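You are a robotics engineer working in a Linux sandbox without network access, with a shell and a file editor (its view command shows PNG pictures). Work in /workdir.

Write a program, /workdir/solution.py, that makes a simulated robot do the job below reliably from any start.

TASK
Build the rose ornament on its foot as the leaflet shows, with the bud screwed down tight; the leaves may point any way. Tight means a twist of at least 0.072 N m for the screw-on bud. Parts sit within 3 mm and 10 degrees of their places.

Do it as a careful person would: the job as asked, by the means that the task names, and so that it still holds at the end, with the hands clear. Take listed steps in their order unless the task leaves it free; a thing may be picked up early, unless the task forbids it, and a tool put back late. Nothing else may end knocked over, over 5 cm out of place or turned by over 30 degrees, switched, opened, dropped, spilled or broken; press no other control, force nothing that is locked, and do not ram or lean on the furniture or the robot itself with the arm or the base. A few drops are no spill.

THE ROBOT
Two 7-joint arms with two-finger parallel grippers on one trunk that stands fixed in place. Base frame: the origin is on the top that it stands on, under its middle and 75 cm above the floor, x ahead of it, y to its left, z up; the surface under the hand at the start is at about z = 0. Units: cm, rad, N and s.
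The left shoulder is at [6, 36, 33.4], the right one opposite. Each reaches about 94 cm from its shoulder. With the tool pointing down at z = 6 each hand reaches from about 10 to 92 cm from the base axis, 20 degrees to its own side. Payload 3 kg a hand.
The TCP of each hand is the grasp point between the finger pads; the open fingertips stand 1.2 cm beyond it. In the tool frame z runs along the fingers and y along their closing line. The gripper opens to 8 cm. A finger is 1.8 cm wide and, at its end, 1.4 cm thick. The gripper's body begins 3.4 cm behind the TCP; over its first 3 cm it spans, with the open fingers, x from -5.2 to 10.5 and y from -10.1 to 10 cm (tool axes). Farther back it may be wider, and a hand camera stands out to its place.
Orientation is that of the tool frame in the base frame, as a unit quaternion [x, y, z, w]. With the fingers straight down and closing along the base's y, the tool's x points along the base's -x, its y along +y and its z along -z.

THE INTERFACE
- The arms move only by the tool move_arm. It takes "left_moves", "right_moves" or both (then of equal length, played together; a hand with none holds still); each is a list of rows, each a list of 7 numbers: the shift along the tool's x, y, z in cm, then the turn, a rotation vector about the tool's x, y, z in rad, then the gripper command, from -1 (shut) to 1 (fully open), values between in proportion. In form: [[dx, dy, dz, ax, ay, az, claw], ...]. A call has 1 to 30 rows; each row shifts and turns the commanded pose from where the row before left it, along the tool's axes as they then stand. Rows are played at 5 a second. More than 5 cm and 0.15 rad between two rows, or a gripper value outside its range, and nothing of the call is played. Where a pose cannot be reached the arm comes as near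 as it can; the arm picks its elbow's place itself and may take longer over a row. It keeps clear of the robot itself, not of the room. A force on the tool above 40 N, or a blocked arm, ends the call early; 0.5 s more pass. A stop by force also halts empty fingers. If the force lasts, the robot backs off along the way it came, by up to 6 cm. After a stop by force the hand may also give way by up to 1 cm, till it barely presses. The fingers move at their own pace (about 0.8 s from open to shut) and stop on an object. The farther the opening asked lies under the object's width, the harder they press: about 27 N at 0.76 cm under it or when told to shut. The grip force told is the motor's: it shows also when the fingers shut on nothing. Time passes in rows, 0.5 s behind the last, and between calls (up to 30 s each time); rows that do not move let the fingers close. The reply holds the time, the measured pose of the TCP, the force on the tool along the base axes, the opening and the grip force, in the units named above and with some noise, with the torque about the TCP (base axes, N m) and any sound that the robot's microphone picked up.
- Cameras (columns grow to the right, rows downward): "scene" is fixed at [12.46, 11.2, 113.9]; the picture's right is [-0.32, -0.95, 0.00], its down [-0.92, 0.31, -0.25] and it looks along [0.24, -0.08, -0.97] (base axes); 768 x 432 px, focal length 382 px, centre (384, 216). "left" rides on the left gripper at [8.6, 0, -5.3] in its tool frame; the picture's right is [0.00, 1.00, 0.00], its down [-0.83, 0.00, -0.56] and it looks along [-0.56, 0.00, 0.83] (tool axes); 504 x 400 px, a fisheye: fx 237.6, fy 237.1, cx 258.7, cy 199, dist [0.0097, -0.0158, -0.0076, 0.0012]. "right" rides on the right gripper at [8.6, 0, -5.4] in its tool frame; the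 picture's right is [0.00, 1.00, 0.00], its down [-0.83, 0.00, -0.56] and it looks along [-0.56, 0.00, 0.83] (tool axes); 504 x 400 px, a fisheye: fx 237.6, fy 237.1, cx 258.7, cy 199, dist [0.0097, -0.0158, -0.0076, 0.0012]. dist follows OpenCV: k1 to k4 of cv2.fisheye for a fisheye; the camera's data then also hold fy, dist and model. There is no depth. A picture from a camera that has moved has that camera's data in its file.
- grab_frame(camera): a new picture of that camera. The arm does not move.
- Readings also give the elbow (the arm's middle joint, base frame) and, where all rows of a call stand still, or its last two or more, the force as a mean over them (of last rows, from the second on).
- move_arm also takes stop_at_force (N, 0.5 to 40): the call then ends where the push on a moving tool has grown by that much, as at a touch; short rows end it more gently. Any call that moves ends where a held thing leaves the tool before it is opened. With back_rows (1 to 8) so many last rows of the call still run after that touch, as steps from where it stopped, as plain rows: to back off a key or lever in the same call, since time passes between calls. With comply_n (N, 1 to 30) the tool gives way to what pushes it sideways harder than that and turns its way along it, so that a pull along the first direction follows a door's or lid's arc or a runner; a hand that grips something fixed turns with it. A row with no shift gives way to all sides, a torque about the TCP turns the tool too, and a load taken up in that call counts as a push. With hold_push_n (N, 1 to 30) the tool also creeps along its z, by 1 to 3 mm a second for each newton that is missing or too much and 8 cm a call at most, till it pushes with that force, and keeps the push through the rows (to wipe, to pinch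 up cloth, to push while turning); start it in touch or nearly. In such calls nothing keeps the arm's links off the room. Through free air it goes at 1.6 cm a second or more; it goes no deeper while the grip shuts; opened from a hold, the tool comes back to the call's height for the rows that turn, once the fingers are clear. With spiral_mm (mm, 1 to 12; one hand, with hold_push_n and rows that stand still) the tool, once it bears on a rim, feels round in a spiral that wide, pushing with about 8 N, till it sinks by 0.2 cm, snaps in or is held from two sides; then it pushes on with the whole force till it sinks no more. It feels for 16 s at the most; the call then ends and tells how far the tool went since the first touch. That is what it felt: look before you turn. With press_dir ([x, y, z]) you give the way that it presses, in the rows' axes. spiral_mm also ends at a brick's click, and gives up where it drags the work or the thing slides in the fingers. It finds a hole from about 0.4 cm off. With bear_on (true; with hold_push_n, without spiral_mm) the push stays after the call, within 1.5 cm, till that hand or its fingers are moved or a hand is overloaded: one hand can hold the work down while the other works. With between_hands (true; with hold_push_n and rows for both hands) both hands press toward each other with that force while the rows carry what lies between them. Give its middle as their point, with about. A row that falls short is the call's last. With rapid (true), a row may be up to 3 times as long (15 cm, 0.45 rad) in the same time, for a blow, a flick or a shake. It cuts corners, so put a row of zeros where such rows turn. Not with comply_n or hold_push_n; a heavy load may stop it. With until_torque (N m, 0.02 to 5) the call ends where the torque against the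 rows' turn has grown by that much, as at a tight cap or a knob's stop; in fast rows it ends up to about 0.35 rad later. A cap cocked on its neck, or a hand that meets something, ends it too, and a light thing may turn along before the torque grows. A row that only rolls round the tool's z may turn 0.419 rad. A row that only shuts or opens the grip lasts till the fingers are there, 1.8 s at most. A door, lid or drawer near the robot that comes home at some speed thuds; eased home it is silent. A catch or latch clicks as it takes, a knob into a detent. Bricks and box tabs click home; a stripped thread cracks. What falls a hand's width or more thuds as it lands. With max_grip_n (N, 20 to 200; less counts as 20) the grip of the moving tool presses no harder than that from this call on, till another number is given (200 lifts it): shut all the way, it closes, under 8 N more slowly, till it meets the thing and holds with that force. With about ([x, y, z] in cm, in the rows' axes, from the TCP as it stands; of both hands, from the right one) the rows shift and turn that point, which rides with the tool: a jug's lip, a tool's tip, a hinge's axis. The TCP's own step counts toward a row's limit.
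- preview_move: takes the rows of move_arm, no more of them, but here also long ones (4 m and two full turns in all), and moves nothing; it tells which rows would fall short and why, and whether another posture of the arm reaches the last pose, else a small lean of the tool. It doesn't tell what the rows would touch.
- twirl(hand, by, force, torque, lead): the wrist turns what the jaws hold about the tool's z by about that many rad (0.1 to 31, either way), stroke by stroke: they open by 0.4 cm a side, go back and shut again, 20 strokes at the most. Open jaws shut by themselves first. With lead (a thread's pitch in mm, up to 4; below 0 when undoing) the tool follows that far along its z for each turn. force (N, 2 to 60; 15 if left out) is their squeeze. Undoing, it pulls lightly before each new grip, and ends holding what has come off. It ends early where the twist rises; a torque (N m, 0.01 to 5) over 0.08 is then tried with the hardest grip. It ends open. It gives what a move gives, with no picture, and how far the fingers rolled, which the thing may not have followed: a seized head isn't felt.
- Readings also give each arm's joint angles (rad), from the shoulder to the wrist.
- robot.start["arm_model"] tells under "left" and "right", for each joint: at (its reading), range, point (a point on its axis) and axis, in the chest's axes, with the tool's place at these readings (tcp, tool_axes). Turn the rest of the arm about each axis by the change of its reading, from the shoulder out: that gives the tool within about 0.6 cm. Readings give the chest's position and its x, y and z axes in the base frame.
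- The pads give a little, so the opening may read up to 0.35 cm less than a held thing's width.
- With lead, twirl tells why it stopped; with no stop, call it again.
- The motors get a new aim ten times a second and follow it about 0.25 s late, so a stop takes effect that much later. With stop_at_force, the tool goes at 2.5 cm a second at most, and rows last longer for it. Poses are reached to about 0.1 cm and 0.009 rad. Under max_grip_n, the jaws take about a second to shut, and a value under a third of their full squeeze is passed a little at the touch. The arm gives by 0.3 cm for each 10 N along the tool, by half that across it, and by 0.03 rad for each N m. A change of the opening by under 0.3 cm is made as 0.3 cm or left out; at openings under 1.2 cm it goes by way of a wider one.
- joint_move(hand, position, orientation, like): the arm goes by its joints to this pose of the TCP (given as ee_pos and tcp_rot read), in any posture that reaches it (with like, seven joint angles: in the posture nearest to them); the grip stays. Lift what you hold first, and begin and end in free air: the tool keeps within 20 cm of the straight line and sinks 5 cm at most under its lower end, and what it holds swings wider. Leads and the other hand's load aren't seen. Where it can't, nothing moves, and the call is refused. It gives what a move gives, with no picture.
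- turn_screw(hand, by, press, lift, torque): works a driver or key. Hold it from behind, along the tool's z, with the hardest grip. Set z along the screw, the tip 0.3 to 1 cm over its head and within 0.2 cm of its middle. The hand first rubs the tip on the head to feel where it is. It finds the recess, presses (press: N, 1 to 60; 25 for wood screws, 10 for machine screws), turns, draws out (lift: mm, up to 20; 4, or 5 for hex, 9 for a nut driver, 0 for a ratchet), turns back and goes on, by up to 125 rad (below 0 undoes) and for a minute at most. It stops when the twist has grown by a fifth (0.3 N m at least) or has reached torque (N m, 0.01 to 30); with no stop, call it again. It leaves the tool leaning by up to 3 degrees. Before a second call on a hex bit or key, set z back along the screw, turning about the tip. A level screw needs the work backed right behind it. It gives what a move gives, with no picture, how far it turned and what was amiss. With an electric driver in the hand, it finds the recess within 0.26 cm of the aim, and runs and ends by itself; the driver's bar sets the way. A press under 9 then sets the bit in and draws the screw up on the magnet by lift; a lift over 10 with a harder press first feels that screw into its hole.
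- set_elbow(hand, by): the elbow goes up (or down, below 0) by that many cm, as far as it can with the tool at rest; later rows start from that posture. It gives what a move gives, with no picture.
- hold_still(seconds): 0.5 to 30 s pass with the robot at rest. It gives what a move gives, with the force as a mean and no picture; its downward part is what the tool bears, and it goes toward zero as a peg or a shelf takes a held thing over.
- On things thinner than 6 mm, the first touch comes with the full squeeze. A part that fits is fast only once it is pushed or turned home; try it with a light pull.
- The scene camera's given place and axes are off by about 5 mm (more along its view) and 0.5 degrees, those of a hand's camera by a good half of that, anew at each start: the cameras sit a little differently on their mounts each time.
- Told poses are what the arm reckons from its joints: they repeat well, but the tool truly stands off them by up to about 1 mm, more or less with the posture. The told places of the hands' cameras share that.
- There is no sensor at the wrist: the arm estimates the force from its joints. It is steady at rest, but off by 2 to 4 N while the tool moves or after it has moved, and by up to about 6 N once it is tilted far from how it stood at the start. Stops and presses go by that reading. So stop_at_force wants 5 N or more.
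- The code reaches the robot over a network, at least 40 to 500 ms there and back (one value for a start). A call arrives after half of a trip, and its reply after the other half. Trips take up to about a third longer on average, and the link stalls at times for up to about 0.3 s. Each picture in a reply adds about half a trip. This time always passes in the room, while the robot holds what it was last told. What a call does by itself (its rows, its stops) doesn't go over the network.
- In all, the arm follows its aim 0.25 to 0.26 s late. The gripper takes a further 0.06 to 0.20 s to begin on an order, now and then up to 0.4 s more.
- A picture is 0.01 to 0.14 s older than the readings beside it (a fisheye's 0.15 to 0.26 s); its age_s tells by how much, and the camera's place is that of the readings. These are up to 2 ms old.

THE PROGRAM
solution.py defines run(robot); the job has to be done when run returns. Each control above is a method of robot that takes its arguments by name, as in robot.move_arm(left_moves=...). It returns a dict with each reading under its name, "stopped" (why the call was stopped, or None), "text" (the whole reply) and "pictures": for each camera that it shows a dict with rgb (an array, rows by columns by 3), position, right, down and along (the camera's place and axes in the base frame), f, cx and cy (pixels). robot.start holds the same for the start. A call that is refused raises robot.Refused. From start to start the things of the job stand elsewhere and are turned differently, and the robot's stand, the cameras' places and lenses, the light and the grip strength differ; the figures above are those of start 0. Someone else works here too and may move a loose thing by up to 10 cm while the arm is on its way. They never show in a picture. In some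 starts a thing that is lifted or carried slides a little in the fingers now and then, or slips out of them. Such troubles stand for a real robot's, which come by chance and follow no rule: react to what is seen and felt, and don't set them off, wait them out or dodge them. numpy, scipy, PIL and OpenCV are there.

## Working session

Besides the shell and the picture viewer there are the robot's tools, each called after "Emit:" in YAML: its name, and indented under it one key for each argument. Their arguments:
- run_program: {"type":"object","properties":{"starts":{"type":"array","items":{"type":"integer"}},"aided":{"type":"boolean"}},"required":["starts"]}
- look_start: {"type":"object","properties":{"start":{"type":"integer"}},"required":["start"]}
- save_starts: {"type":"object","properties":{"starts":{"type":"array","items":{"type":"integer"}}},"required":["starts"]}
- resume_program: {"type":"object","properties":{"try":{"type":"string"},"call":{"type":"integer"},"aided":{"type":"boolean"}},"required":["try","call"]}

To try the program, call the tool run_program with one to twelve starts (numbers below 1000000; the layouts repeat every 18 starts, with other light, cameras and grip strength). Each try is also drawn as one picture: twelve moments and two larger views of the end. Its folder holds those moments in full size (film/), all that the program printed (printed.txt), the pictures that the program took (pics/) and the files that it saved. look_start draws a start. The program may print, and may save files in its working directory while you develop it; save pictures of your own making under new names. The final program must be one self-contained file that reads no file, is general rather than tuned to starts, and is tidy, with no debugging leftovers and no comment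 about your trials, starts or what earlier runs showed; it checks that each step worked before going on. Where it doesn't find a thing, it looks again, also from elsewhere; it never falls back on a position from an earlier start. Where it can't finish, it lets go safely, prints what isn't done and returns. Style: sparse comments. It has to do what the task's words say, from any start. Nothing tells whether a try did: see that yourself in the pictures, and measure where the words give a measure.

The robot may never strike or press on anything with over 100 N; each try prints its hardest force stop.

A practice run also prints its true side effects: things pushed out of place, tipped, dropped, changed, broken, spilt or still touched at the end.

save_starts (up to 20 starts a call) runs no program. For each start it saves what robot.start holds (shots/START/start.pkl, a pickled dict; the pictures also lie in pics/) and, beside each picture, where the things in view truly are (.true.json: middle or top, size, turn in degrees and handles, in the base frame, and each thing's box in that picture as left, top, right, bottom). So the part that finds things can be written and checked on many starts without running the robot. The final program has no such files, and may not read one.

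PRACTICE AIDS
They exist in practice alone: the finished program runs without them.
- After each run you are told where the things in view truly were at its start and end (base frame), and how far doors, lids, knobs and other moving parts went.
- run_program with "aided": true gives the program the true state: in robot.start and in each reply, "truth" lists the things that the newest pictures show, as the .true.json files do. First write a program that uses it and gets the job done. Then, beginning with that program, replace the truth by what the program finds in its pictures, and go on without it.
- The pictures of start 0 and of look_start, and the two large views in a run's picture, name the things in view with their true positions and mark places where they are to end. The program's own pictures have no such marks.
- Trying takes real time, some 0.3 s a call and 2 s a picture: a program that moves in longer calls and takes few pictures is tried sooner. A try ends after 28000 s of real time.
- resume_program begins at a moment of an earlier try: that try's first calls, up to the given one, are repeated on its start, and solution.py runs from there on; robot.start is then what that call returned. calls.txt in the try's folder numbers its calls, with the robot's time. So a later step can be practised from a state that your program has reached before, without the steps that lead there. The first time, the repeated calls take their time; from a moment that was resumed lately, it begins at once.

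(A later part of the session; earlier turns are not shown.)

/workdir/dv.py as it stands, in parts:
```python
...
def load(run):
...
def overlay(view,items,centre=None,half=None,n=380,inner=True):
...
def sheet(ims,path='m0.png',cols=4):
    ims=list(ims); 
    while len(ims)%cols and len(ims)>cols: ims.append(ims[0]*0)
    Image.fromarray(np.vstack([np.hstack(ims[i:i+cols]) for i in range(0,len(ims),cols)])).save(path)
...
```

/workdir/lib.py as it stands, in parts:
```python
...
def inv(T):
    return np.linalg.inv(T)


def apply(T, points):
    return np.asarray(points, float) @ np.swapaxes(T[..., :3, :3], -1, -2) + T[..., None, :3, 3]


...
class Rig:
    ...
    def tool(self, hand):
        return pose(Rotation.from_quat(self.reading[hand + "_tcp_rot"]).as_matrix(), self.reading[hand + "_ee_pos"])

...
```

```bash
cd /workdir; sed -n 30,52p runs/048_start156/log.txt | cut -c1-330; grep -n "^17[0-9]\|^16[5-9]" runs/048_start156/calls.txt | cut -c1-200; ls runs/048_start156/pics | sed -n 30,50p
```

```text
   fit#18 best_rest<inspect short sleeve v[23, 24] 0.84 moved 0.12/10.1 err [ 0.02  0.02 -0.07] tilt 0/0
   fit#19 best_rest<inspect short sleeve v[23, 24] 0.38 moved 0.35/20.2 err [-0.07 -0.09 -0.16] tilt 90/0
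   fit#20 best_rest<inspect short sleeve v[23, 24] 0.37 moved 0.79/23.8 err [-0.11 -0.02  0.2 ] tilt 99/0
   fit#21 best_rest<inspect short sleeve v[23, 24] 0.58 moved 0.56/22.6 err [ 0.06  0.07 -0.03] tilt 78/0
   fit#22 best_rest<inspect short sleeve v[23, 24] 0.58 moved 0.37/17.9 err [ 0.06  0.03 -0.  ] tilt 77/0
take short sleeve: left kind (2.0, 38) sweep 0.0/0.00 lift [ 0.   0.  10.1] q [1.07 0.67 0.   1.53 0.21 1.58 0.28]
   fit#23 confirm<grip short sleeve v[25] 0.75 moved 0.06/0.0 err [-0.04  0.01 -0.07] tilt 0/0
  call 129 move_arm play<jaws<grip<take [ 28.08 -14.57   2.92] F[-0.3, -2.1, 0.4] M[0.4, 0.07, -0.28] w2.21  []
   fit#24 fit_ornament<foot_shift foot v[27] 0.76 moved 0.07/0.0 err [-0.09  0.01 -0.  ] tilt 0/0 dyaw 1
thread ['left', 'short sleeve']  t=237 call 137 cpu 35
   fit#25 fit_ornament<foot_shift foot v[28] 0.83 moved 0.10/0.0 err [0.05 0.04 0.  ] tilt 0/0 dyaw 1
   fit#26 on_stem<add short sleeve v[28] 0.68 moved 0.06/0.9 err [-0.04  0.01 -0.01] tilt 0/0
add ['sepal star']  t=0 call 145 cpu 36
   fit#27 best_rest<inspect sepal star v[29, 30] 0.86 moved 0.12/0.4 err [ 0.04  0.02 -0.01] tilt 0/0 dyaw 0
   fit#28 best_rest<inspect sepal star v[29, 30] 0.65 moved 0.20/1.7 err [0.08 0.01 0.73] tilt 179/0 dyaw 0
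take sepal star: right kind (-1, 0) sweep 0.0/0.00 lift [ 8.97 -0.77 10.1 ] q [ 1.2   0.24  0.    2.24 -0.    0.66  0.29]
   fit#29 confirm<grip sepal star v[31] 0.85 moved 0.14/0.1 err [ 0.08  0.16 -0.01] tilt 0/0 dyaw 0
  call 163 move_arm play<jaws<grip<take [16.73 15.66  2.4 ] F[1.6, -0.1, 0.7] M[0.03, 0.28, 0.05] w4.63  []
   fit#30 fit_ornament<foot_shift foot v[33] 0.80 moved 0.08/0.0 err [ 0.04  0.01 -0.  ] tilt 0/0 dyaw 1
thread ['right', 'sepal star']  t=302 call 171 cpu 39
  call 173 move_arm play<line<feel<thread [22.82  0.38 15.9 ] F[2.3, 0.1, 1.5] M[0.03, 0.11, 0.13] w4.63 stopped in row 16 (right hand): the force on the tool changed by as much as was asked; the commanded pose now  []
  call 174 move_arm play<line<feel<thread [22.81  0.38 15.87] F[2.0, 0.3, 0.5] M[-0.03, 0.2, 0.09] w4.63 stopped in row 3 (right hand): the force on the tool changed by as much as was asked; the commanded pose now l []
   fit#31 fit_ornament<foot_shift foot v[34] 0.77 moved 0.14/0.0 err [ 0.02  0.14 -0.  ] tilt 0/0 dyaw 1
165:165 294.6 s move_arm
166:166 295.7 s hold_still
167:167 295.9 s grab_frame
168:168 298.4 s joint_move
169:169 299.6 s hold_still
170:170 299.7 s grab_frame
171:171 301.6 s move_arm
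172:172 302.8 s move_arm
173:173 306.7 s move_arm
174:174 307.9 s move_arm
175:175 309.1 s move_arm
176:176 310.9 s move_arm
177:177 314.3 s joint_move
178:178 317.1 s joint_move
179:179 318.2 s hold_still
059_right.png
064_right.json
064_right.png
076_left.json
076_left.png
084_left.json
084_left.png
089_left.json
089_left.png
099_left.json
099_left.png
1002_right.json
1002_right.png
1005_right.json
1005_right.png
1008_right.json
1008_right.png
1012_right.json
1012_right.png
1015_right.json
1015_right.png
```

```bash
cd /workdir; sed -n 130,176p runs/048_start161/log.txt | cut -c1-300
```

```text
   fit#99 fit_ornament<measure_foot foot v[57, 58, 59] 0.44 moved 0.02/0.6 err [-0.03  0.03  0.  ] tilt 0/0 dyaw 26
   fit#100 fit_ornament<measure_foot foot v[57, 58, 59] 0.44 moved 0.02/1.7 err [-0.03  0.03 -0.  ] tilt 0/0 dyaw 35
   fit#101 fit_ornament<measure_foot foot v[57, 58, 59] 0.50 moved 0.02/2.8 err [-0.02  0.04 -0.  ] tilt 0/0 dyaw -20
   fit#102 fit_ornament<measure_foot foot v[57, 58, 59] 0.63 moved 0.02/9.9 err [-0.03  0.04  0.  ] tilt 0/0 dyaw -1
add ['small cup']  t=0 call 312 cpu 66
   fit#103 best_rest<inspect small cup v[60, 61] 0.88 moved 0.21/24.2 err [-0.08  0.11  0.04] tilt 0/0 dyaw -0
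   fit#104 best_rest<inspect small cup v[60, 61] 0.88 moved 0.21/0.2 err [-0.08  0.11  0.04] tilt 0/0 dyaw -0
   fit#105 best_rest<inspect small cup v[60, 61] 0.88 moved 0.21/23.7 err [-0.08  0.11  0.04] tilt 0/0 dyaw -0
   fit#106 best_rest<inspect small cup v[60, 61] 0.40 moved 0.78/13.0 err [0.04 0.04 1.69] tilt 167/0 dyaw 15
   fit#107 best_rest<inspect small cup v[60, 61] 0.34 moved 0.78/20.2 err [-0.02 -0.1   1.43] tilt 166/0 dyaw 30
   fit#108 best_rest<inspect small cup v[60, 61] 0.35 moved 0.72/24.6 err [0.12 0.1  1.65] tilt 170/0 dyaw 6
   fit#109 best_rest<inspect small cup v[60, 61] 0.39 moved 1.57/31.7 err [0.36 0.13 1.  ] tilt 90/0 dyaw 23
   fit#110 best_rest<inspect small cup v[60, 61] 0.45 moved 1.06/20.9 err [0.24 0.04 0.99] tilt 90/0 dyaw 28
   fit#111 best_rest<inspect small cup v[60, 61] 0.42 moved 1.14/29.9 err [-0.    0.01  0.78] tilt 95/0 dyaw -36
take small cup: right kind (-1, 0) sweep 0.0/0.00 lift [ 0.   0.  10.1] q [1.14 0.31 0.   2.13 0.14 0.51 1.14]
   fit#112 confirm<grip small cup v[62] 0.88 moved 0.04/0.1 err [-0.04  0.1   0.05] tilt 0/0 dyaw -0
  call 329 move_arm play<jaws<grip<take [31.44 20.57  5.2 ] F[-0.2, -2.2, 2.4] M[0.24, -0.06, -0.02] w0.4  []
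   fit#113 fit_ornament<foot_shift foot v[64] 0.61 moved 0.11/0.0 err [-0.1  -0.04 -0.  ] tilt 0/0 dyaw 1
thread ['right', 'small cup']  t=626 call 337 cpu 68
   fit#114 fit_ornament<foot_shift foot v[65] 0.79 moved 0.06/0.0 err [ 0.    0.04 -0.  ] tilt 0/0 dyaw 1
   fit#115 on_stem<add small cup v[65] 0.66 moved 0.01/1.0 err [-0.11 -0.01  0.  ] tilt 0/0 dyaw -0
add ['bud']  t=0 call 345 cpu 69
   fit#116 best_rest<inspect bud v[66, 67] 0.85 moved 0.27/9.1 err [ 0.03  0.06 -0.01] tilt 87/89
take bud: left kind (4.2, 60) sweep 0.0/0.00 lift [ 2.59  3.05 13.7 ] q [ 1.14  0.75  0.01  1.33  0.48  1.22 -2.  ]
   fit#117 confirm<grip bud v[68] 0.71 moved 0.22/0.4 err [ 0.24  0.07 -0.02] tilt 87/89
  call 371 move_arm play<jaws<grip<take [ 24.97 -35.57   2.72] F[-1.3, -0.7, 2.8] M[0.22, -0.38, -0.04] w3.02  []
   fit#118 fit_ornament<foot_shift foot v[70] 0.63 moved 0.09/0.0 err [-0.   -0.06  0.  ] tilt 0/0 dyaw 1
thread ['left', 'bud']  t=708 call 380 cpu 75
  call 382 move_arm play<line<feel<thread [30.17 -2.85 21.96] F[-3.4, 0.9, 5.2] M[-0.31, -0.29, -0.06] w3.02 stopped in row 5 (left hand): the force on the tool changed by as much as was asked; the commanded pose now li []
  call 383 move_arm play<line<feel<thread [30.17 -2.86 21.96] F[-2.5, 1.6, 4.7] M[-0.34, -0.29, 0.01] w3.02 stopped in row 2 (left hand): the force on the tool changed by as much as was asked; the commanded pose now li []
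   fit#119 fit_ornament<foot_shift foot v[71] 0.76 moved 0.07/0.0 err [ 0.03  0.01 -0.  ] tilt 0/0 dyaw 1
   fit#120 on_stem<add bud v[71] 0.22 moved 0.07/0.1 err [-1.84  1.69 -0.05] tilt 0/48
   fit#121 on_stem<add bud v[71] 0.18 moved 0.04/0.1 err [-1.84  1.69  0.71] tilt 0/48
   fit#122 fit_ornament<foot_shift foot v[72] 0.68 moved 0.05/0.0 err [-0.06 -0.05 -0.  ] tilt 0/0 dyaw 1
   fit#123 on_stem<add bud v[71, 72] 0.22 moved 0.06/0.1 err [-1.83  1.69 -0.04] tilt 0/48
   fit#124 on_stem<add bud v[71, 72] 0.20 moved 0.04/0.2 err [-1.83  1.69  0.79] tilt 0/48
   fit#125 fit_ornament<foot_shift foot v[73] 0.53 moved 0.15/0.0 err [ 0.11 -0.04  0.  ] tilt 0/0 dyaw 1
   fit#126 on_stem<add bud v[71, 72, 73] 0.20 moved 0.08/0.6 err [-1.84  1.69 -0.06] tilt 0/48
   fit#127 on_stem<add bud v[71, 72, 73] 0.23 moved 0.07/0.1 err [-1.83  1.69  0.79] tilt 0/48
   fit#128 on_stem<add bud v[71, 72, 73] 0.22 moved 0.44/0.4 err [-1.84  1.7   0.98] tilt 0/48
Trouble: the bud is not in its place
recover []  t=0 call 394 cpu 79
survey []  t=736 call 395 cpu 79
   fit#129 fit_ornament<find_foot foot v[77, 74, 78, 75] 0.57 moved 0.05/0.0 err [-0.07  0.02 -0.  ] tilt 0/0 dyaw 1
   fit#130 fit_ornament<find_foot foot v[77, 74, 78, 75] 0.38 moved 0.03/0.0 err [-0.06  0.   -0.  ] tilt 0/0 dyaw 13
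   fit#131 fit_ornament<find_foot foot v[77, 74, 78, 75] 0.30 moved 0.04/0.0 err [-0.08 -0.01 -0.  ] tilt 0/0 dyaw 25
   fit#132 fit_ornament<find_foot foot v[77, 74, 78, 75] 0.29 moved 0.02/0.0 err [-0.05 -0.03 -0.  ] tilt 0/0 dyaw -35
```

```bash
cd /workdir; ls runs/048_start156/pics | grep png | sort -n | sed -n 28,42p; ls runs/048_start161/pics | grep png | sort -n | sed -n 66,78p; cat dv.py | head -40
```

```text
147_left.png
153_left.png
161_left.png
164_left.png
174_left.png
179_left.png
186_right.png
191_right.png
199_right.png
202_right.png
213_right.png
216_right.png
221_right.png
230_left.png
233_left.png
370_right.png
378_right.png
381_right.png
390_right.png
398_left.png
405_right.png
415_left.png
422_left.png
426_left.png
435_left.png
439_left.png
442_left.png
448_left.png
import pickle,sys,glob
from lib import *
from PIL import Image
np.set_printoptions(precision=2, suppress=True, linewidth=200)
def load(run):
    run=sorted(glob.glob('runs/*%s'%run))[-1]
    V,F=pickle.load(open(run+'/dev.pkl','rb'))
    for d in V:
        v=View.__new__(View); v.__dict__.update(d['view']); v.smooth=cv2.GaussianBlur(v.rgb.astype(np.float32),(0,0),0.6); v._masks={}; d['view']=v
    if hasattr(V[0]['view'],'told'):
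        for h in HANDS:
            vs=[d['view'] for d in V if d['hand']==h]; c=inv(vs[0].tool)@vs[0].told
            for v in vs: v.T=pose(v.told[:3,:3],(v.tool@c)[:3,3])
            m=mount_from_pads(vs[:4])
            for v in vs: v.T=v.T@m
    return V,F
def overlay(view,items,centre=None,half=None,n=380,inner=True):
    if centre is None:
        M=np.array([[-n/400,0,n/2+n/400*252],[0,-n/400,n]]); k=1
    else:
        c=view.project(centre); h=half/np.linalg.norm(centre-view.eye)*view.focal[0]*1.05
        k=n/(2*h); M=np.array([[-k,0,n/2+k*c[0]],[0,-k,n/2+k*c[1]]])
    im=cv2.warpAffine(view.rgb,M,(n,n),flags=cv2.INTER_CUBIC)
    for sh,T in items:
        idx,px,nr,out,con,w=sh.edges(view,T,inner,[i for i in items if i[0] is not sh])
        for p,o in zip(px@M[:,:2].T+M[:,2],out):
            cv2.circle(im,(int(p[0]*16),int(p[1]*16)),12,(255,255,0) if o else (0,255,255),-1,cv2.LINE_AA,4)
    return im
def sheet(ims,path='m0.png',cols=4):
    ims=list(ims); 
    while len(ims)%cols and len(ims)>cols: ims.append(ims[0]*0)
    Image.fromarray(np.vstack([np.hstack(ims[i:i+cols]) for i in range(0,len(ims),cols)])).save(path)
if __name__=='__main__':
    V,F=load(sys.argv[1]); ims=[]
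    for a in sys.argv[2:]:
        if a[0]=='v': ims.append(overlay(V[int(a[1:])]['view'],[])); continue
        who,name,T,ids,sc=F[int(a)]
        sh=SHAPES[name]
        for i in ids:
            if i<0: continue
```

```bash
cd /workdir; cat > cr.py <<'E'
import sys
from dv import *
V,F=load(sys.argv[1]); c=np.array(eval(sys.argv[2]),float); half=float(sys.argv[3])
sheet([overlay(V[int(i)]['view'],[],c,half) for i in sys.argv[4:]])
E
python3 cr.py 048_start156 '[22.8,0.4,14]' 8 33 34 35 36; cp m0.png m1.png; python3 cr.py 048_start161 '[30.2,-2.8,17]' 8 70 71 72 73; python3 -c "
from PIL import Image; import numpy as np
Image.fromarray(np.vstack([np.array(Image.open(f)) for f in ('m1.png','m0.png')])).save('m0.png')"
```

```text
(no output)
```

View /workdir/m0.png

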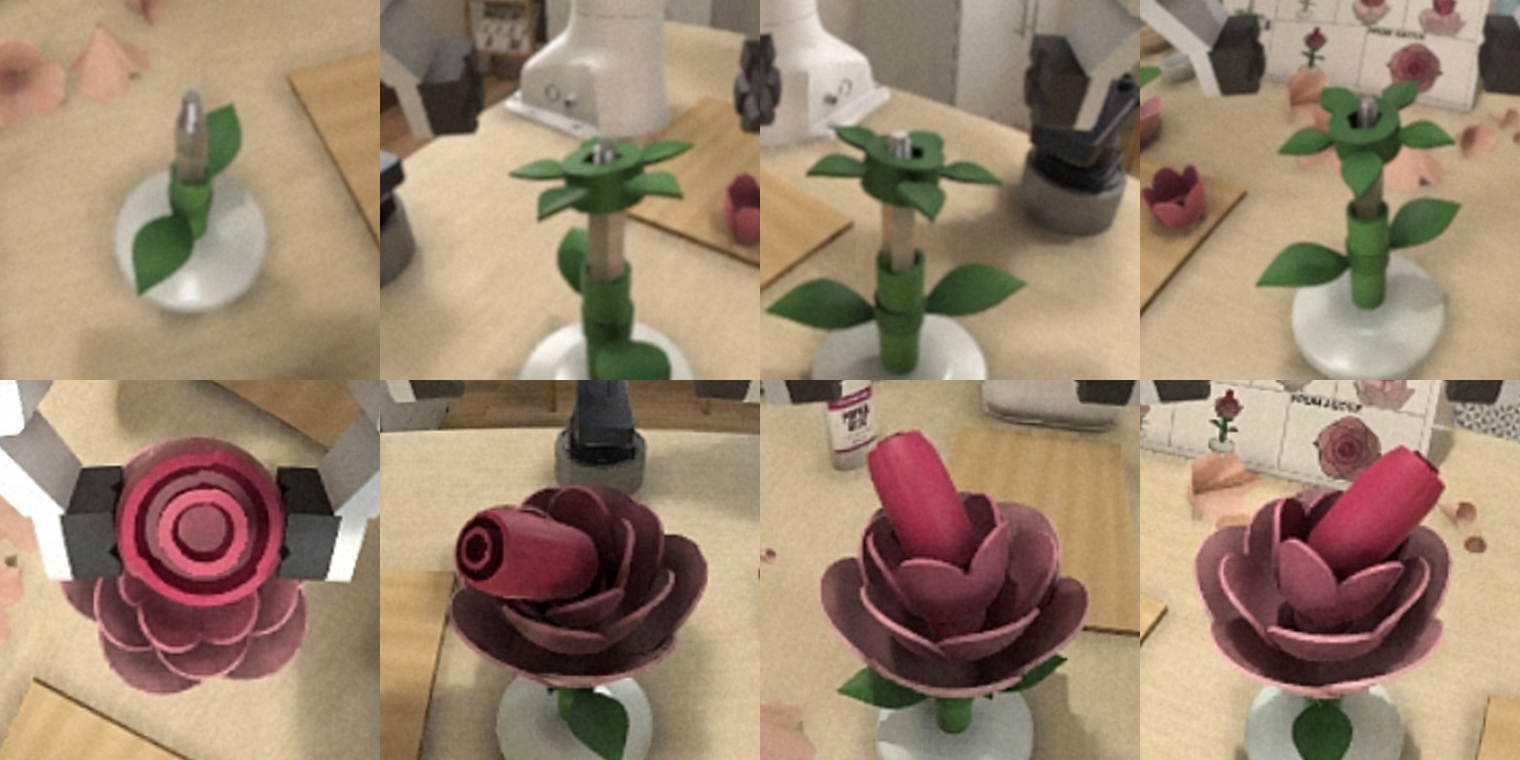

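```bash
cd /workdir; cat src/f_fit.py
```

```text
BOARD = 0.9
# How far a pose may be off: along x, y and z, then about them.
FLAT = (4, 4, 0.02, 0.008, 0.008, 1.2)
LOOSE = (4, 4, 4, 1.2, 1.2, 1.2)
RESTING = (0.3, 0.3, 0.04, 0.01, 0.01, 0.1)
KNOWN = (0.12, 0.12, 0.12, 0.025, 0.025, 0.025)
SLID = (0.8, 0.8, 0.8, 0.3, 0.3, 0.3)
THREADED = (0.1, 0.1, 1, 0.03, 0.03, 0.4)
SLIDING = (4, 4, 0.004, 0.001, 0.001, 0.001)


def find_edges(view, colour, pixels, normals, contrast, reach):
    """Where along each normal the picture has the edge, and how sure that is."""
    step = 0.5 if reach < 6 else 1.0
    pad = int(2 / step)
    offsets = np.arange(-int(reach / step) - pad, int(reach / step) + pad + 1) * step
    places = pixels[:, None] + offsets[:, None] * normals[:, None]
    side = normals[:, None, ::-1] * [0.8, -0.8]
    profile = sum(sample(view.smooth, places + k * side) for k in (-1, 0, 1)) / 3
    slope = np.linalg.norm(profile[:, 2:] - profile[:, :-2], axis=-1)[:, pad - 1:len(offsets) - pad - 1] / (2 * step)
    level = np.linalg.norm(profile, axis=-1)[:, pad:-pad] + 60
    strength = slope / (slope + 0.04 * level)
    if colour is not None:
        inside = sample(view.mask(colour), places)
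        change = np.clip(inside[:, :-2 * pad] - inside[:, 2 * pad:], 0, 1)
        strength *= 0.7 + contrast[:, None] * (change - 0.7)
    offsets = offsets[pad:-pad]
    peak = np.zeros(slope.shape, bool)
    peak[:, 1:-1] = (slope[:, 1:-1] >= slope[:, :-2]) & (slope[:, 1:-1] > slope[:, 2:])
    best = (strength * peak * np.exp(-(offsets / reach) ** 2)).argmax(1).clip(1, len(offsets) - 2)
    rows = np.arange(len(best))
    a, b, c = (slope[rows, best + k] for k in (-1, 0, 1))
    shift = np.clip(0.5 * (a - c) / np.minimum(a - 2 * b + c, -1e-6), -1, 1)
    return offsets[best] + step * shift, ramp((strength * peak)[rows, best], 0.08, 0.45)


def nudged(T, about, by):
    """T shifted by by[:3] and turned by by[3:] about a point of the body."""
    centre = apply(T, [about])[0]
    turn = rot(by[3:])
    return pose(turn @ T[:3, :3], centre + by[:3] + turn @ (T[:3, 3] - centre))


def fit(shape, T, views, reaches, spread, hiding=(), riders=()):
    """Moves the shape, and those that ride on it, until their edges lie on the edges in the views.

    Several views may each be off by a little. Returns the pose and the share of the outline that matched."""
    moved, score = np.zeros(6 + 2 * len(views)), 0.0
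    stiffness = np.diag(16 / np.square([*spread, *[0.1 if len(views) > 1 else 1e-3] * 2 * len(views)]))
    for reach in reaches:
        centre = apply(T, [shape.middle])[0]
        bodies = [(shape, T)] + [(rider, T @ offset) for rider, offset in riders]
        terms = []
        for (k, view), (body, U) in itertools.product(enumerate(views), bodies):
            before = [both for both in bodies if both[0] is not body] + list(hiding)
            index, pixels, normals, due, contrast, weight = body.edges(view, U, reach <= 3, before)
            if len(index) < 4:
                continue
            offset, sure = find_edges(view, body.colour, pixels, normals, contrast, reach)
            points = apply(U, body.marks[index])
            d = np.stack([np.einsum("ij,ij->i", view.project(points + 0.01 * e) - pixels, normals) / 0.01
                          for e in (X, Y, Z)], 1)
            slip = np.kron(np.eye(len(views))[k], d @ view.T[:3, :2])
            terms.append((np.concatenate([d, np.cross(points - centre, d), slip], 1), offset, weight * sure, weight * due))
        if not terms:
            return T, 0.0
        J, e, w, n = (np.concatenate(column) for column in zip(*terms))
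        by = np.zeros_like(moved)
        for scale in (0.6, 0.3, 0.2):
            W = J.T * (w / (1 + ((e - J @ by) / max(0.5, scale * reach)) ** 2))
            by = np.linalg.solve(W @ J + stiffness, W @ e - stiffness @ moved)
        moved[:6] += by[:6]
        T = nudged(T, shape.middle, by[:6])
        slack = np.maximum(1.3, 0.07 * np.linalg.norm(J[:, :3], axis=1))
        good = (w > 0) * np.exp(-((e - J @ by) / slack) ** 2)
        score = float(n @ good / (n.sum() + 2))
    return T, score


def colour_match(shape, T, views, hiding=()):
    """How much more of the shape's colour the views show just within its outline than just without."""
    steps, weights = [[0]], [[2]]
    for view in views:
        _, pixels, normals, _, contrast, weight = shape.edges(view, T, False, hiding)
        inside, outside = (sample(view.mask(shape.colour), pixels + k * normals) for k in (-2, 3))
        steps.append(np.clip(inside - outside, 0, 1))
        weights.append(weight * contrast)
    return float(np.average(np.concatenate(steps), weights=np.concatenate(weights)))


def levelled(shape, T, floor):
    """The nearest pose in which the shape stands or lies squarely on the floor."""
    axis = T[:3, 2]
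    level = np.sign(axis[2]) * Z if abs(axis[2]) > 0.7 else unit(axis * [1, 1, 0])
    U = nudged(T, shape.middle, np.concatenate([np.zeros(3), angle_between(axis, level) * unit(np.cross(axis, level))]))
    return shifted(U, (floor - apply(U, shape.points)[:, 2].min()) * Z)


def settle(shape, T, views, reaches, hiding=()):
    """Fits a loose part as lying flat on the table or on a board, or else as leaning. Returns a score and the pose."""
    def judged(start, spread, handicap):
        U, score = fit(shape, start, views, reaches, spread, hiding)
        lowest = apply(U, shape.points)[:, 2].min()
        sunk, afloat = max(0, -lowest), np.clip(lowest - BOARD - 0.2, 0, 0.6)
        return (score + colour_match(shape, U, views, hiding)) / 2 - handicap - 0.2 * sunk - 0.1 * afloat, shifted(U, sunk * Z)

    flat = max((judged(levelled(shape, T, floor), FLAT, 0) for floor in (0, BOARD)), key=first)
    return max(flat, *(judged(start, LOOSE, 0.03) for start in (T, flat[1])), key=first)


def between_fingers(shape, T, view):
    """Fits a held part, which may have slid or swung between the pads. Returns a score and the pose."""
    def judged(spread, reaches, x=0, z=0, swing=0):
        start = view.tool @ pose(rot(swing * Y), (x, 0, z)) @ inv(view.tool) @ T
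        U, score = fit(shape, start, [view], (*reaches, 3, 2, 2), spread)
        return score - 0.04 * (spread is SLID) - np.dot(gap(T, U), (0.04, 0.3)), U

    fits = [judged(KNOWN, [5]), judged(SLID, [5]), judged(SLID, [14, 9, 6])]
    if max(map(first, fits)) < 0.76:
        fits += [judged(KNOWN, [4], swing=swing) for swing in np.linspace(-0.33, 0.33, 12)]
        fits += [judged(KNOWN, [4], x, z) for x, z in itertools.product(np.linspace(-0.6, 0.6, 5), repeat=2)]
    if max(map(first, fits)) < 0.7:
        fits += [judged(SLID, [9, 5], *slip) for slip in itertools.product(
            (0, -0.6, 0.6, -1.2, 1.2), (0, -0.8, 0.8, -1.6, 1.6), (0, -0.2, 0.2))]
    return max(fits, key=first)


def mount_from_pads(views):
    """Where a hand's camera sits on its mount, from where it sees the open fingers' dark pads."""
    view = views[0]
    grey = np.log(np.mean([each.smooth.sum(-1) for each in views], 0) + 30)
    face, back = view.opening / 2, view.opening / 2 + 0.9
    corners = np.array([[0.9, face, 0.95], [0.9, back, 0.95], [0.9, back, -0.5], [-0.92, back, -0.5], [-0.92, face, -0.5]])
    share = np.linspace(0.15, 0.85, 8)[:, None]
    marks = np.concatenate([a + share * (b - a) for a, b in zip(corners, corners[1:])])
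    along = np.repeat(unit(np.diff(corners, axis=0)), 8, 0)
    marks = apply(view.tool, np.concatenate([marks, marks * [1, -1, 1]]))
    along = np.concatenate([along, along * [-1, 1, -1]]) @ view.tool[:3, :3].T
    pixels = view.project(marks)
    normals = unit((view.project(marks + 0.01 * along) - pixels)[:, ::-1] * [1, -1])
    normals *= np.sign(((pixels - view.project(marks.reshape(2, -1, 3).mean(1)).repeat(32, 0)) * normals).sum())
    best = np.zeros(3)
    for step, reach in ((0.2, 3), (0.06, 1.5), (0.015, 0.8)):
        tries = best + step * lattice((-6, 7), (-6, 7), (-6, 7), 1).reshape(-1, 3)
        pixels = view.project(marks - tries[:, None] @ view.T[:3, :3].T)
        score = np.minimum(sample(grey, pixels + reach * normals) - sample(grey, pixels - reach * normals), 0.6).mean(1)
        best = np.average(tries, 0, np.exp((score - score.max()) / 0.01))
    return pose(None, best)


def stem_yaw(views, foot, low):
    """The turn of the five-sided stem above the given height, from where its corners show."""
    yaws, radius = np.arange(72) * DEG, 0.78
    across, shifts = np.arange(-44, 45) * 0.025, np.arange(-6, 7) * 0.02
    zones = [across < -0.7, np.abs(across) < 0.7, across > 0.7]
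    total = np.zeros(len(yaws))
    for view in views:
        toward = (view.eye - foot) * [1, 1, 0]
        far, side = np.linalg.norm(toward), np.cross(Z, unit(toward))
        angle = yaws[:, None] + np.arange(5) * FIFTH - math.atan2(toward[1], toward[0])
        corners = radius * np.sin(angle) * far / (far - radius * np.cos(angle)) + shifts[:, None, None]
        seen = far * np.cos(np.maximum(np.abs(wrap(angle)) - FIFTH / 2, 0)) > radius * math.cos(FIFTH / 2)
        votes = np.zeros((len(shifts), len(yaws)))
        for top in np.arange(15.2, low + 1.9, -2):
            axis = foot + np.arange(top - 2, top, 0.1)[:, None] * Z
            if not view.sees(axis, 0.9).all():
                continue
            strip = np.log(sample(view.smooth, view.project(axis[:, None] + across[:, None] * side)) + 20)
            slope = np.median(np.gradient(strip, axis=1), 0)
            blur = np.linalg.norm(axis[10] - view.eye) / view.focal[0]
            basis = np.exp(-0.5 * ((across - corners[..., None]) / blur) ** 2) * seen[..., None]
            basis = np.concatenate([basis, np.broadcast_to(zones, basis.shape[:2] + (3, len(across)))], 2)
            along = basis @ slope
            explained = (along * np.linalg.solve(basis @ np.swapaxes(basis, 2, 3) + 0.05 * np.eye(8), along)).sum((2, 3))
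            votes -= np.log(1.02 * (slope ** 2).sum() - explained + 1e-9)
        total += votes.max(0)
    return yaws[total.argmax()]


def rings_shown(T, view):
    """Above zero if the view shows the rings of the bud's top where T has them, below zero if the end is plain."""
    circle, end = np.array([heading(a) for a in np.arange(0, 6.2, 0.2)]), apply(T, [6.15 * Z])[0]
    facing = unit(view.eye - end) @ T[:3, 2]
    if facing < 0.3 or view.sees(apply(T, 6.15 * Z + circle)).mean() < 0.8:
        return 0.0
    centres = lattice((-0.4, 0.41), (-0.4, 0.41), (0, 0.01), 0.05).reshape(-1, 1, 3)
    inner, groove, outer = (np.log(sample(view.smooth[..., 0], view.project(apply(T, centres + r * circle + z * Z))) + 5)
                            for r, z in ((0.6, 6.3), (0.9, 6.15), (1.2, 6.04)))
    return facing * np.clip(np.median(np.minimum(inner, outer) - groove, 1).max() - 0.04, -0.04, 0.08)


def end_for_end(T):
    return T @ pose(rot(math.pi * X), 6.15 * Z)


def right_way(T, views):
    """Above zero if the bud has its top where T has it, below zero if it lies end for end."""
    return sum(rings_shown(T, view) - rings_shown(end_for_end(T), view) for view in views)
```

```bash
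cd /workdir; cat src/i_grasp.py src/g_parts.py
```

```text
DOWN = np.diag([-1.0, 1, -1])
# The hand behind its fingers, as boxes in the tool's axes: palm, the box on its back, camera, bracket and wrist.
HAND = np.array([[[-2.1, -10.3, -7], [2.1, 10.3, -3.6]], [[-3.1, -10.2, -12], [3.1, 10.2, -6]],
                 [[-5.4, -2, -8.5], [-2, 2, -4.5]], [[7.2, -1.9, -8.4], [11.1, 1.9, -4.8]],
                 [[2, -1, -10], [8, 1, -6.3]], [[-6, -9, -16], [6, 9, -11]], [[-5, -5, -26], [5, 5, -13]]])
ROUNDING = np.array([0.1, 0.1, 0.1, 0.1, 1.1, 2, 0.2, 1, 0.5, 2, 4], np.float32)

# The tool's pose in the part's axes, the opening before, the reading when shut, how much speaks against it,
# and how the part's axes change as it is taken.
Grasp = namedtuple("Grasp", "kind tool opening width cost sweep", defaults=[np.eye(4)])


def hand_gaps(tool, opening, points):
    """The gaps between the hand and those of the points that are near it."""
    low, high = np.concatenate([finger_boxes(opening)[::2], HAND]).transpose(1, 0, 2)[..., None].astype(np.float32)
    local = ((points - tool[:3, 3]) @ tool[:3, :3]).astype(np.float32)
    local[:, 1] = np.abs(local[:, 1])
    local = local[((local > (-9, -1, -27)) & (local < (14, 13.5, 4))).all(1)].T
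    outside = np.maximum(np.maximum(low - local, local - high) + ROUNDING[:, None, None], 0)
    return (np.sqrt((outside ** 2).sum(1)) - ROUNDING[:, None]).min(0)


def hand_gap(tools, opening, points):
    """The least gap between the hand at each of the poses and the points."""
    return np.reshape([hand_gaps(tool, opening, points).min(initial=3) for tool in tools.reshape(-1, 4, 4)], tools.shape[:-2])


def crowding(tools, opening, solids, clutter):
    """What speaks against the hand passing the poses. Clutter is seen too large, so its rim may be entered."""
    room, inside = 3, 0
    for tool in tools:
        room = hand_gaps(tool, opening, solids).min(initial=room)
        if room < 0.2 or (inside := max(inside, np.maximum(0, 0.5 - hand_gaps(tool, opening, clutter)).sum())) > 25:
            return np.inf
    return max(0, 1.5 - room) ** 2 + 0.1 * (3 - room) ** 2 + math.sqrt(inside)


def hand_points(opening):
    boxes = np.concatenate([finger_boxes(opening), HAND])
    return np.concatenate([np.stack(np.meshgrid(*np.linspace(*box, 12).T), -1).reshape(-1, 3) for box in boxes])


def hand_bottom(tools, opening):
    boxes = np.concatenate([finger_boxes(opening), HAND])
    up = tools[..., None, 2, :3]
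    return tools[..., 2, 3] + np.minimum(boxes[:, 0] * up, boxes[:, 1] * up).sum(-1).min(-1)


def round_grasps(ways, turns, opening, width):
    """Grasps across a round body; each way is a height, the tool's tilt from the body's axis, and a cost."""
    return [Grasp((height, tilt), pose(rot(turn * DEG * Z) @ DOWN @ rot(tilt * DEG * Y), height * Z), opening, width, cost)
            for height, tilt, cost in ways for turn in turns]


def petal_pinches(name, lean, phase, shy):
    (radius, height), _ = wall(WALLS[name], 0.88)
    z = np.array([-math.sin(lean * DEG), 0, -math.cos(lean * DEG)])
    grasps = []
    for side, (swing, back, cost) in itertools.product((1, -1), ((0, shy, 0), (18, 0.85, 1), (-18, 0.85, 1))):
        tool = pose(frame(z, side * X) @ rot(swing * DEG * Y), (radius, 0, height) - back * z)
        grasps += [Grasp((side, swing), pose(rot((phase + k * FIFTH) * Z)) @ tool, 1.7, 0.45, cost) for k in range(5)]
    return grasps


def blade_pinches():
    """Grasps from the edge on one of the collar's leaves."""
    grasps = []
    for edge, side, turn, swing in itertools.product((1, -1), (1, -1), (0, math.pi), (0, 50)):
        z = heading(edge * (90 + swing) * DEG)
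        tool = pose(frame(z, side * np.array([-0.06, 0, 1])), (4.4, 0, 1.76) - 0.3 * z * [0, 1, 0])
        grasps.append(Grasp((edge, side, swing), pose(rot(turn * Z)) @ tool, 2.2, 0.25, 1 + swing / 50))
    return grasps


def sepal_pairs():
    """Grasps across two neighbouring sepals, whose outer edges run side by side."""
    grasps = []
    for side, tilt, k in itertools.product((1, -1), (0, 22, -22), range(5)):
        tool = pose(frame(-Z, side * Y) @ rot(tilt * DEG * Y), (2.55, 0, 1.12))
        grasps.append(Grasp((side, tilt), pose(rot(k * FIFTH * Z)) @ backed(tool, 0.7 if tilt else 0.4), 6.2, 4.6, abs(tilt) / 60))
    return grasps


def sweeps(name, T, count=40000):
    """Rough grasps of a round part at T, askew and off its middle, which the jaws set right. The plainest come first."""
    shape, width, lying = SHAPES[name], GRASPS[name][0].width, abs(T[2, 2]) < 0.7
    middle, axis = middle_of(name, T), T[:3, 2]
    skew, roll, pitch, along, aside = np.random.default_rng(0).uniform(-1, 1, (5, count)) * np.array(
        [[0.6 if lying else math.pi], [0.25 if lying else 0.42], [1.1], [lying * (shape.middle[2] - 0.9)], [1.5]])
    yaw = math.atan2(axis[1], axis[0]) + skew + math.pi * np.arange(count)
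    turns = rot(yaw[:, None] * Z) @ DOWN @ rot(roll[:, None] * X) @ rot(pitch[:, None] * Y)
    needed = width + 0.8 + 2 * abs(turns[:, :, 1] @ axis)
    aside = np.clip(aside, -1, 1) * (8 - needed) / 2
    costs = 1 + 0.4 * abs(aside) * (1 + abs(along)) + 0.2 * along ** 2 + 2 * abs(roll) + 1.5 * lying * abs(skew)
    for i in costs.argsort():
        y = turns[i, :, 1]
        by = aside[i] * unit(y * [1, 1, 0])
        tool = pose(turns[i], middle + by + along[i] * axis + (not lying) * (shape.middle[2] - 0.4) * Z)
        swept = pose(frame(axis - (axis @ y) * y, T[:3, 1]), middle + by) @ pose(None, -shape.middle)
        yield Grasp("sweep", inv(T) @ tool, min(needed[i] + 2 * abs(aside[i]) + 0.4, 8), width, costs[i], inv(T) @ swept)


def touches(count=30000):
    """Poses of the open hand with the lowest corner of one fingertip at the origin. The most upright come first."""
    rng = np.random.default_rng(0)
    yaw, roll, pitch = rng.uniform((0, 0.17, 0.2), (math.pi, 1.1, 0.85), (count, 3)).T * rng.choice((1, -1), (3, count))
    turns = rot(yaw[:, None] * Z) @ DOWN @ rot(roll[:, None] * X) @ rot(pitch[:, None] * Y)
    turns = turns[turns[:, 2, 2].argsort()]
    corners = 1.2 * Z - [0.9, 5.45, 0] * np.sign(turns[:, 2])
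    return np.array([pose(turn, -turn @ corner) for turn, corner in zip(turns, corners) if turn[2, 2] < -0.43])


ROUND = range(0, 360, 15)
GRASPS = {
    "long sleeve": round_grasps([(3.1, 0, 0.3), (3.0, 25, 0.2), (3.0, 38, 0.1), (2.9, 50, 0), (2.6, 70, 0), (2.4, 90, 0),
                                 (3.0, -25, 0.4), (2.6, -50, 0.4)], ROUND, 3.8, 2.2)
    + round_grasps([(3.85, 58, 0.8), (3.95, -39, 0.8)], range(0, 360, 6), 3.4, 2.2),
    "leaf collar": round_grasps([(1.5, 0, 0.1), (1.6, 25, 0.1), (2.1, 42, 0.6), (1.6, -25, 0.3)], (0, 180), 4.0, 2.45)
    + round_grasps([(1.6, 0, 0.3), (1.9, 25, 0.5), (2.0, 45, 0.6), (1.9, -25, 0.6)], (-15, 15, 165, 195), 4.0, 2.45)
    + round_grasps([(1.8, 0, 0.9), (2.1, 25, 1), (2.0, 45, 1), (2.1, -25, 1)], (-28, 28, 152, 208), 3.8, 2.45)
    + round_grasps([(0.2, 180, 0.2), (0.1, 155, 0)], (-15, 0, 15, 165, 180, 195), 4.0, 2.45)
    + blade_pinches(),
    "short sleeve": round_grasps([(2.0, 0, 0.1), (1.9, 25, 0.1), (2.0, 38, 0.1), (1.9, 50, 0.1), (1.5, 70, 0), (1.3, 90, 0),
                                  (1.9, -25, 0.3), (1.5, -50, 0.4)], ROUND, 3.8, 2.2)
    + round_grasps([(2.4, 58, 0.7), (2.4, -33, 0.7)], range(0, 360, 6), 3.4, 2.2),
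    "sepal star": sepal_pairs() + round_grasps([(-0.45, 180, 0), (-0.55, 155, 0.5)], ROUND, 4.6, 3.0),
    "large cup": petal_pinches("large cup", 31, 0, 0.7),
    "medium cup": petal_pinches("medium cup", 22, FIFTH / 2, 0.7)
    + round_grasps([(0.8, 180, 0), (0.6, 155, 0.5)], ROUND, 8.0, 7.2),
    "small cup": petal_pinches("small cup", 12, 0, 0.85) + round_grasps([(1.2, 180, 0), (1.0, 155, 0.3)], ROUND, 7.2, 5.2),
    "bud": round_grasps([(4.6, 0, 0), (4.6, 25, 0), (4.2, 50, 0), (4.2, 60, 0.1), (4.5, 70, 0), (4.6, -25, 0),
                         (4.6, -45, 0.5), (3.2, 90, 0), (3.2, -90, 0), (3.2, -70, 0.2), (2.8, 110, 0.2), (2.4, 130, 0.5),
                         (1.4, 180, 0.5)], ROUND, 5.0, 3.1)
    + [Grasp("ends", pose(frame(-heading(turn * DEG), side * Z), 3.14 * Z), 7.8, 6.15, 0.8)
       for turn in (0, 25, -25, 50, -50) for side in (1, -1)],
}


def plain_grasps(name):
    """A part's grasps; a sleeve may be taken end for end."""
    flip = pose(rot(math.pi * X), 2 * SHAPES[name].middle)
    return GRASPS[name] + [grasp._replace(tool=flip @ grasp.tool, sweep=flip) for grasp in GRASPS[name] if "sleeve" in name]


def cup_shape(curve, phase):
    petals = round_about(petal(curve, (0.97, 0.895, 0.79, 0.7), 0.0, 0.145, 0.24), 5, phase)
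    return Shape([tube(1.47, 0.665, 1.19, True)] + petals, "pink", 5)


# The parts in the leaflet's order, each with the height at which its underside belongs.
SEAT = {"long sleeve": 2.8, "leaf collar": 6.8, "short sleeve": 8.6, "sepal star": 11.1,
        "large cup": 12.7, "medium cup": 13.87, "small cup": 15.05, "bud": 16.27}
# Where the stem's five flats end, where the bud stands before it is screwed on, and where the stem ends.
SHOULDER, STUD, STEM_TOP = 15.63, 17.0, 17.5
WALLS = {"large cup": (1.1, 0.15, 5.17, -0.18, 4.52, 2.96, 5.99, 4.47),
         "medium cup": (1.1, 0.15, 4.04, 0.04, 3.19, 2.66, 4.44, 4.36),
         "small cup": (1.1, 0.15, 2.85, -0.04, 2.31, 2.28, 2.94, 4.05)}
SHAPES = {
    "long sleeve": Shape([tube(1.14, 0.845, 3.96)], "green"),
    "leaf collar": Shape([tube(1.3, 0.84, 1.75)] + round_about(leaf(
        (1.0, 6.79), (0.09, 0.84, 1.4, 1.63, 1.5, 1.1, 0.54, 0.02), (0.51, 1.54, 1.94, 1.59), -0.03, 0.23), 2), "green", 2),
    "short sleeve": Shape([tube(1.14, 0.845, 2.46)], "green"),
    "sepal star": Shape([tube(1.56, 0.66, 1.57, True)] + round_about(leaf(
        (1.45, 3.95), (0.12, 0.62, 0.84, 0.75, 0.41, 0.02), (1.05, 1.28, 1.15), -0.05, 0.26), 5, FIFTH / 2), "green", 5),
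    "large cup": cup_shape(WALLS["large cup"], 0),
    "medium cup": cup_shape(WALLS["medium cup"], FIFTH / 2),
    "small cup": cup_shape(WALLS["small cup"], 0),
    "bud": Shape([lathe([(0, 1), (0.43, 1), (0.43, 0), (1.22, 0), (1.5, 0.59), (1.55, 1.2), (1.6, 2.2), (1.62, 3.4),
                         (1.56, 4.7), (1.31, 6.04), (1.1, 6.04), (1.1, 4), (0.72, 4), (0.72, 6.3), (0.48, 6.3), (0.48, 4),
                         (0, 4)], 30)], "crimson"),
    "foot": Shape([lathe([(5.56, 0), (5.56, 0.55), (5.34, 1.46), (4.64, 1.86), (2.5, 1.9), (0, 2)], 40)], "white"),
    "stem": Shape([lathe([(0.635, 2.8), (0.635, SHOULDER), (0, SHOULDER)], 5, 0.635),
                   lathe([(0.63, SHOULDER), (0.35, 16.44), (0.35, 17.44), (0, 17.44)], 12)], None, 5),
}
```

```bash
cd /workdir; cat > t90.py <<'E'
import sys
from dv import *
V,F=load(sys.argv[1]); name=sys.argv[2]
for i in map(int,sys.argv[3:]):
    d=V[i]; t=d['truth'][name]; v=d['view']
    print(i,d['who'],'tool',v.tool[:3,3],'z',v.tool[:3,2],'y',v.tool[:3,1],'truth',t['centre'],t['tilt'],t['yaw'],'in tool',apply(inv(v.tool),np.array([t['centre']],float))[0], 'foot',d['truth']['foot']['centre'])
E
python3 t90.py 048_start161 bud 68 69 70 71; python3 t90.py 048_start156 'sepal star' 31 32 33 34; grep -n "^3[78][0-9] " runs/048_start161/calls.txt | cut -c1-200
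```

```text
68 grip<take<add tool [ 26.12 -35.17   5.91] z [-0.44 -0.09 -0.89] y [ 0.2  -0.98 -0.01] truth [23.6, -35.9, 2.5] 89 103.0 in tool [-0.81  0.22  4.22] foot [30.0, -2.6, 8.7]
69 take<add<step tool [ 27.59 -32.42  17.92] z [-0.44 -0.09 -0.89] y [ 0.2  -0.98 -0.  ] truth [26.3, -32.7, 17.7] 89 104.0 in tool [-1.08  0.01  0.79] foot [30.0, -2.6, 8.7]
70 sight<put_on<add tool [31.77 -5.88 29.48] z [-0.43  0.76 -0.49] y [ 0.87  0.49 -0.01] truth [31.7, -5.7, 28.1] 2 -114.0 in tool [-1.11  0.04  0.84] foot [30.0, -2.6, 8.7]
71 glance<on_stem<add tool [35.28 -2.51 29.49] z [-0.23  0.   -0.97] y [ 0. -1. -0.] truth [31.8, -4.3, 19.4] 48 -112.0 in tool [-1.03  1.8  10.62] foot [30.0, -2.6, 8.7]
31 grip<take<add tool [16.66 15.49  6.  ] z [ 0.  0. -1.] y [-0.79  0.61  0.  ] truth [18.0, 17.8, 1.7] 0 -146.0 in tool [-2.65  0.35  4.3 ] foot [25.2, -0.5, 8.7]
32 take<add<step tool [25.64 14.78 13.96] z [ 0.  0. -1.] y [-0.79  0.61  0.  ] truth [26.9, 16.9, 13.3] 0 -146.0 in tool [-2.45  0.3   0.66] foot [25.2, -0.5, 8.7]
33 sight<put_on<add tool [22.73  0.33 26.94] z [-0. -0. -1.] y [ 0.32  0.95 -0.  ] truth [25.2, -0.2, 26.3] 0 143.0 in tool [-2.51  0.29  0.64] foot [25.2, -0.5, 8.7]
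34 glance<on_stem<add tool [27.77 -4.78 21.88] z [-0.12  0.21 -0.97] y [-0.87 -0.5  -0.  ] truth [25.3, -0.1, 15.9] 12 142.0 in tool [-3.71 -0.21  7.07] foot [25.2, -0.5, 8.7]
370:370 693.0 s move_arm
371:371 694.7 s move_arm
372:372 696.4 s move_arm
373:373 698.6 s move_arm
374:374 699.8 s hold_still
375:375 700.0 s grab_frame
376:376 702.5 s joint_move
377:377 704.6 s joint_move
378:378 705.8 s hold_still
379:379 706.0 s grab_frame
380:380 708.4 s move_arm
381:381 710.3 s move_arm
382:382 712.0 s move_arm
383:383 713.2 s move_arm
384:384 714.5 s move_arm
385:385 716.0 s move_arm
386:386 720.8 s joint_move
387:387 721.9 s hold_still
388:388 722.1 s grab_frame
389:389 726.5 s joint_move
```

```bash
cd /workdir; cat > t91.py <<'E'
import glob,re,sys,collections
st=collections.defaultdict(list)
for f in sorted(glob.glob('runs/0[34]*/log.txt')):
    L=open(f).read().split('\n')
    for i,l in enumerate(L):
        if l.startswith('thread ['):
            name=eval(l[7:l.index(']')+1])[1]; zs=[]; j=i+1
            while j<len(L) and L[j].startswith('  call'):
                m=re.search(r'feel<thread \[\s*(\S+)\s+(\S+)\s+([\d.]+)\s*\]',L[j])
                if m: zs.append(float(m.group(3)))
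                j+=1
            bad=False
            while j<len(L) and L[j].startswith('   fit'): j+=1
            bad=j<len(L) and L[j].startswith('Trouble')
            st[name].append((f[5:-8],zs,bad and L[j][:60]))
for n,v in st.items():
    print(n,len(v),'with stops',sum(bool(x[1]) for x in v),'bad',sum(bool(x[2]) for x in v))
    for x in v:
        if x[2] or (x[1] and (n!='bud' or len(x[1])>2)): print('    ',x[0],x[1][:14],x[2])
E
python3 t91.py
```

```text
long sleeve 61 with stops 7 bad 0
     031_start83 [18.73] False
     031_start87 [18.89, 18.7] False
     033_start136 [11.1] False
     033_start94 [17.53, 17.14, 17.06] False
     043_start137 [16.66] False
     048_start149 [9.54] False
     048_start150 [13.44, 10.15] False
leaf collar 60 with stops 4 bad 2
     036_start36 [14.24] False
     040_start111 [] Trouble: the leaf collar is not in its place
     040_start113 [16.8, 15.68, 10.88] False
     045_start147 [] Trouble: the leaf collar is not in its place
     048_start150 [12.41, 9.22] False
     048_start152 [14.68] False
short sleeve 60 with stops 13 bad 0
     031_start82 [10.48] False
     031_start83 [10.53] False
     032_start76 [14.38, 10.68] False
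     032_start78 [10.56] False
     032_start81 [12.72] False
     033_start118 [15.99] False
     041_start139 [14.94] False
     041_start140 [10.91] False
     041_start154 [10.6] False
     045_start145 [13.56, 13.54] False
     045_start146 [10.56] False
     048_start150 [12.35, 10.64] False
     048_start155 [13.24, 12.33, 10.58] False
sepal star 60 with stops 5 bad 1
     041_start138 [15.42, 15.15] False
     041_start142 [16.95] False
     041_start143 [15.94, 15.95] False
     048_start150 [13.48] False
     048_start156 [15.9, 15.87] Trouble: the sepal star is not in its place
large cup 59 with stops 2 bad 0
     040_start111 [19.03] False
     048_start150 [18.08] False
medium cup 58 with stops 2 bad 0
     041_start126 [18.3] False
     048_start150 [19.33] False
small cup 57 with stops 5 bad 1
     032_start84 [19.34] False
     033_start118 [20.59, 20.31, 20.3] False
     040_start110 [19.51, 19.54, 19.64] False
     040_start113 [19.72] False
     041_start134 [] Trouble: the small cup is not in its place
     048_start150 [19.44] False
bud 55 with stops 51 bad 1
     032_start78 [21.84, 21.84, 21.79, 21.79, 21.81, 21.8, 21.69, 21.35, 21.35] False
     032_start86 [22.1, 21.98, 21.98, 21.96, 21.95, 21.98, 21.98, 21.98, 21.98, 21.96, 21.97, 21.99, 21.99, 21.97] False
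     033_start103 [22.0, 22.0, 21.58, 21.58] False
     036_start36 [22.29, 22.25, 21.83, 21.84] False
     040_start109 [21.92, 21.92, 21.91] False
     040_start111 [21.22, 21.22, 21.21, 21.21] False
     041_start138 [21.98, 21.98, 22.0, 21.99, 21.99, 21.99, 21.98, 21.55, 21.55] False
     041_start139 [21.93, 21.93, 21.49] False
     041_start143 [22.0, 22.01, 21.58, 21.57] False
     043_start134 [21.84, 21.79, 21.79, 21.44, 21.44] False
     048_start155 [22.06, 22.06, 22.05, 22.05, 21.63, 21.62] False
     048_start161 [21.96, 21.96] Trouble: the bud is not in its place
```

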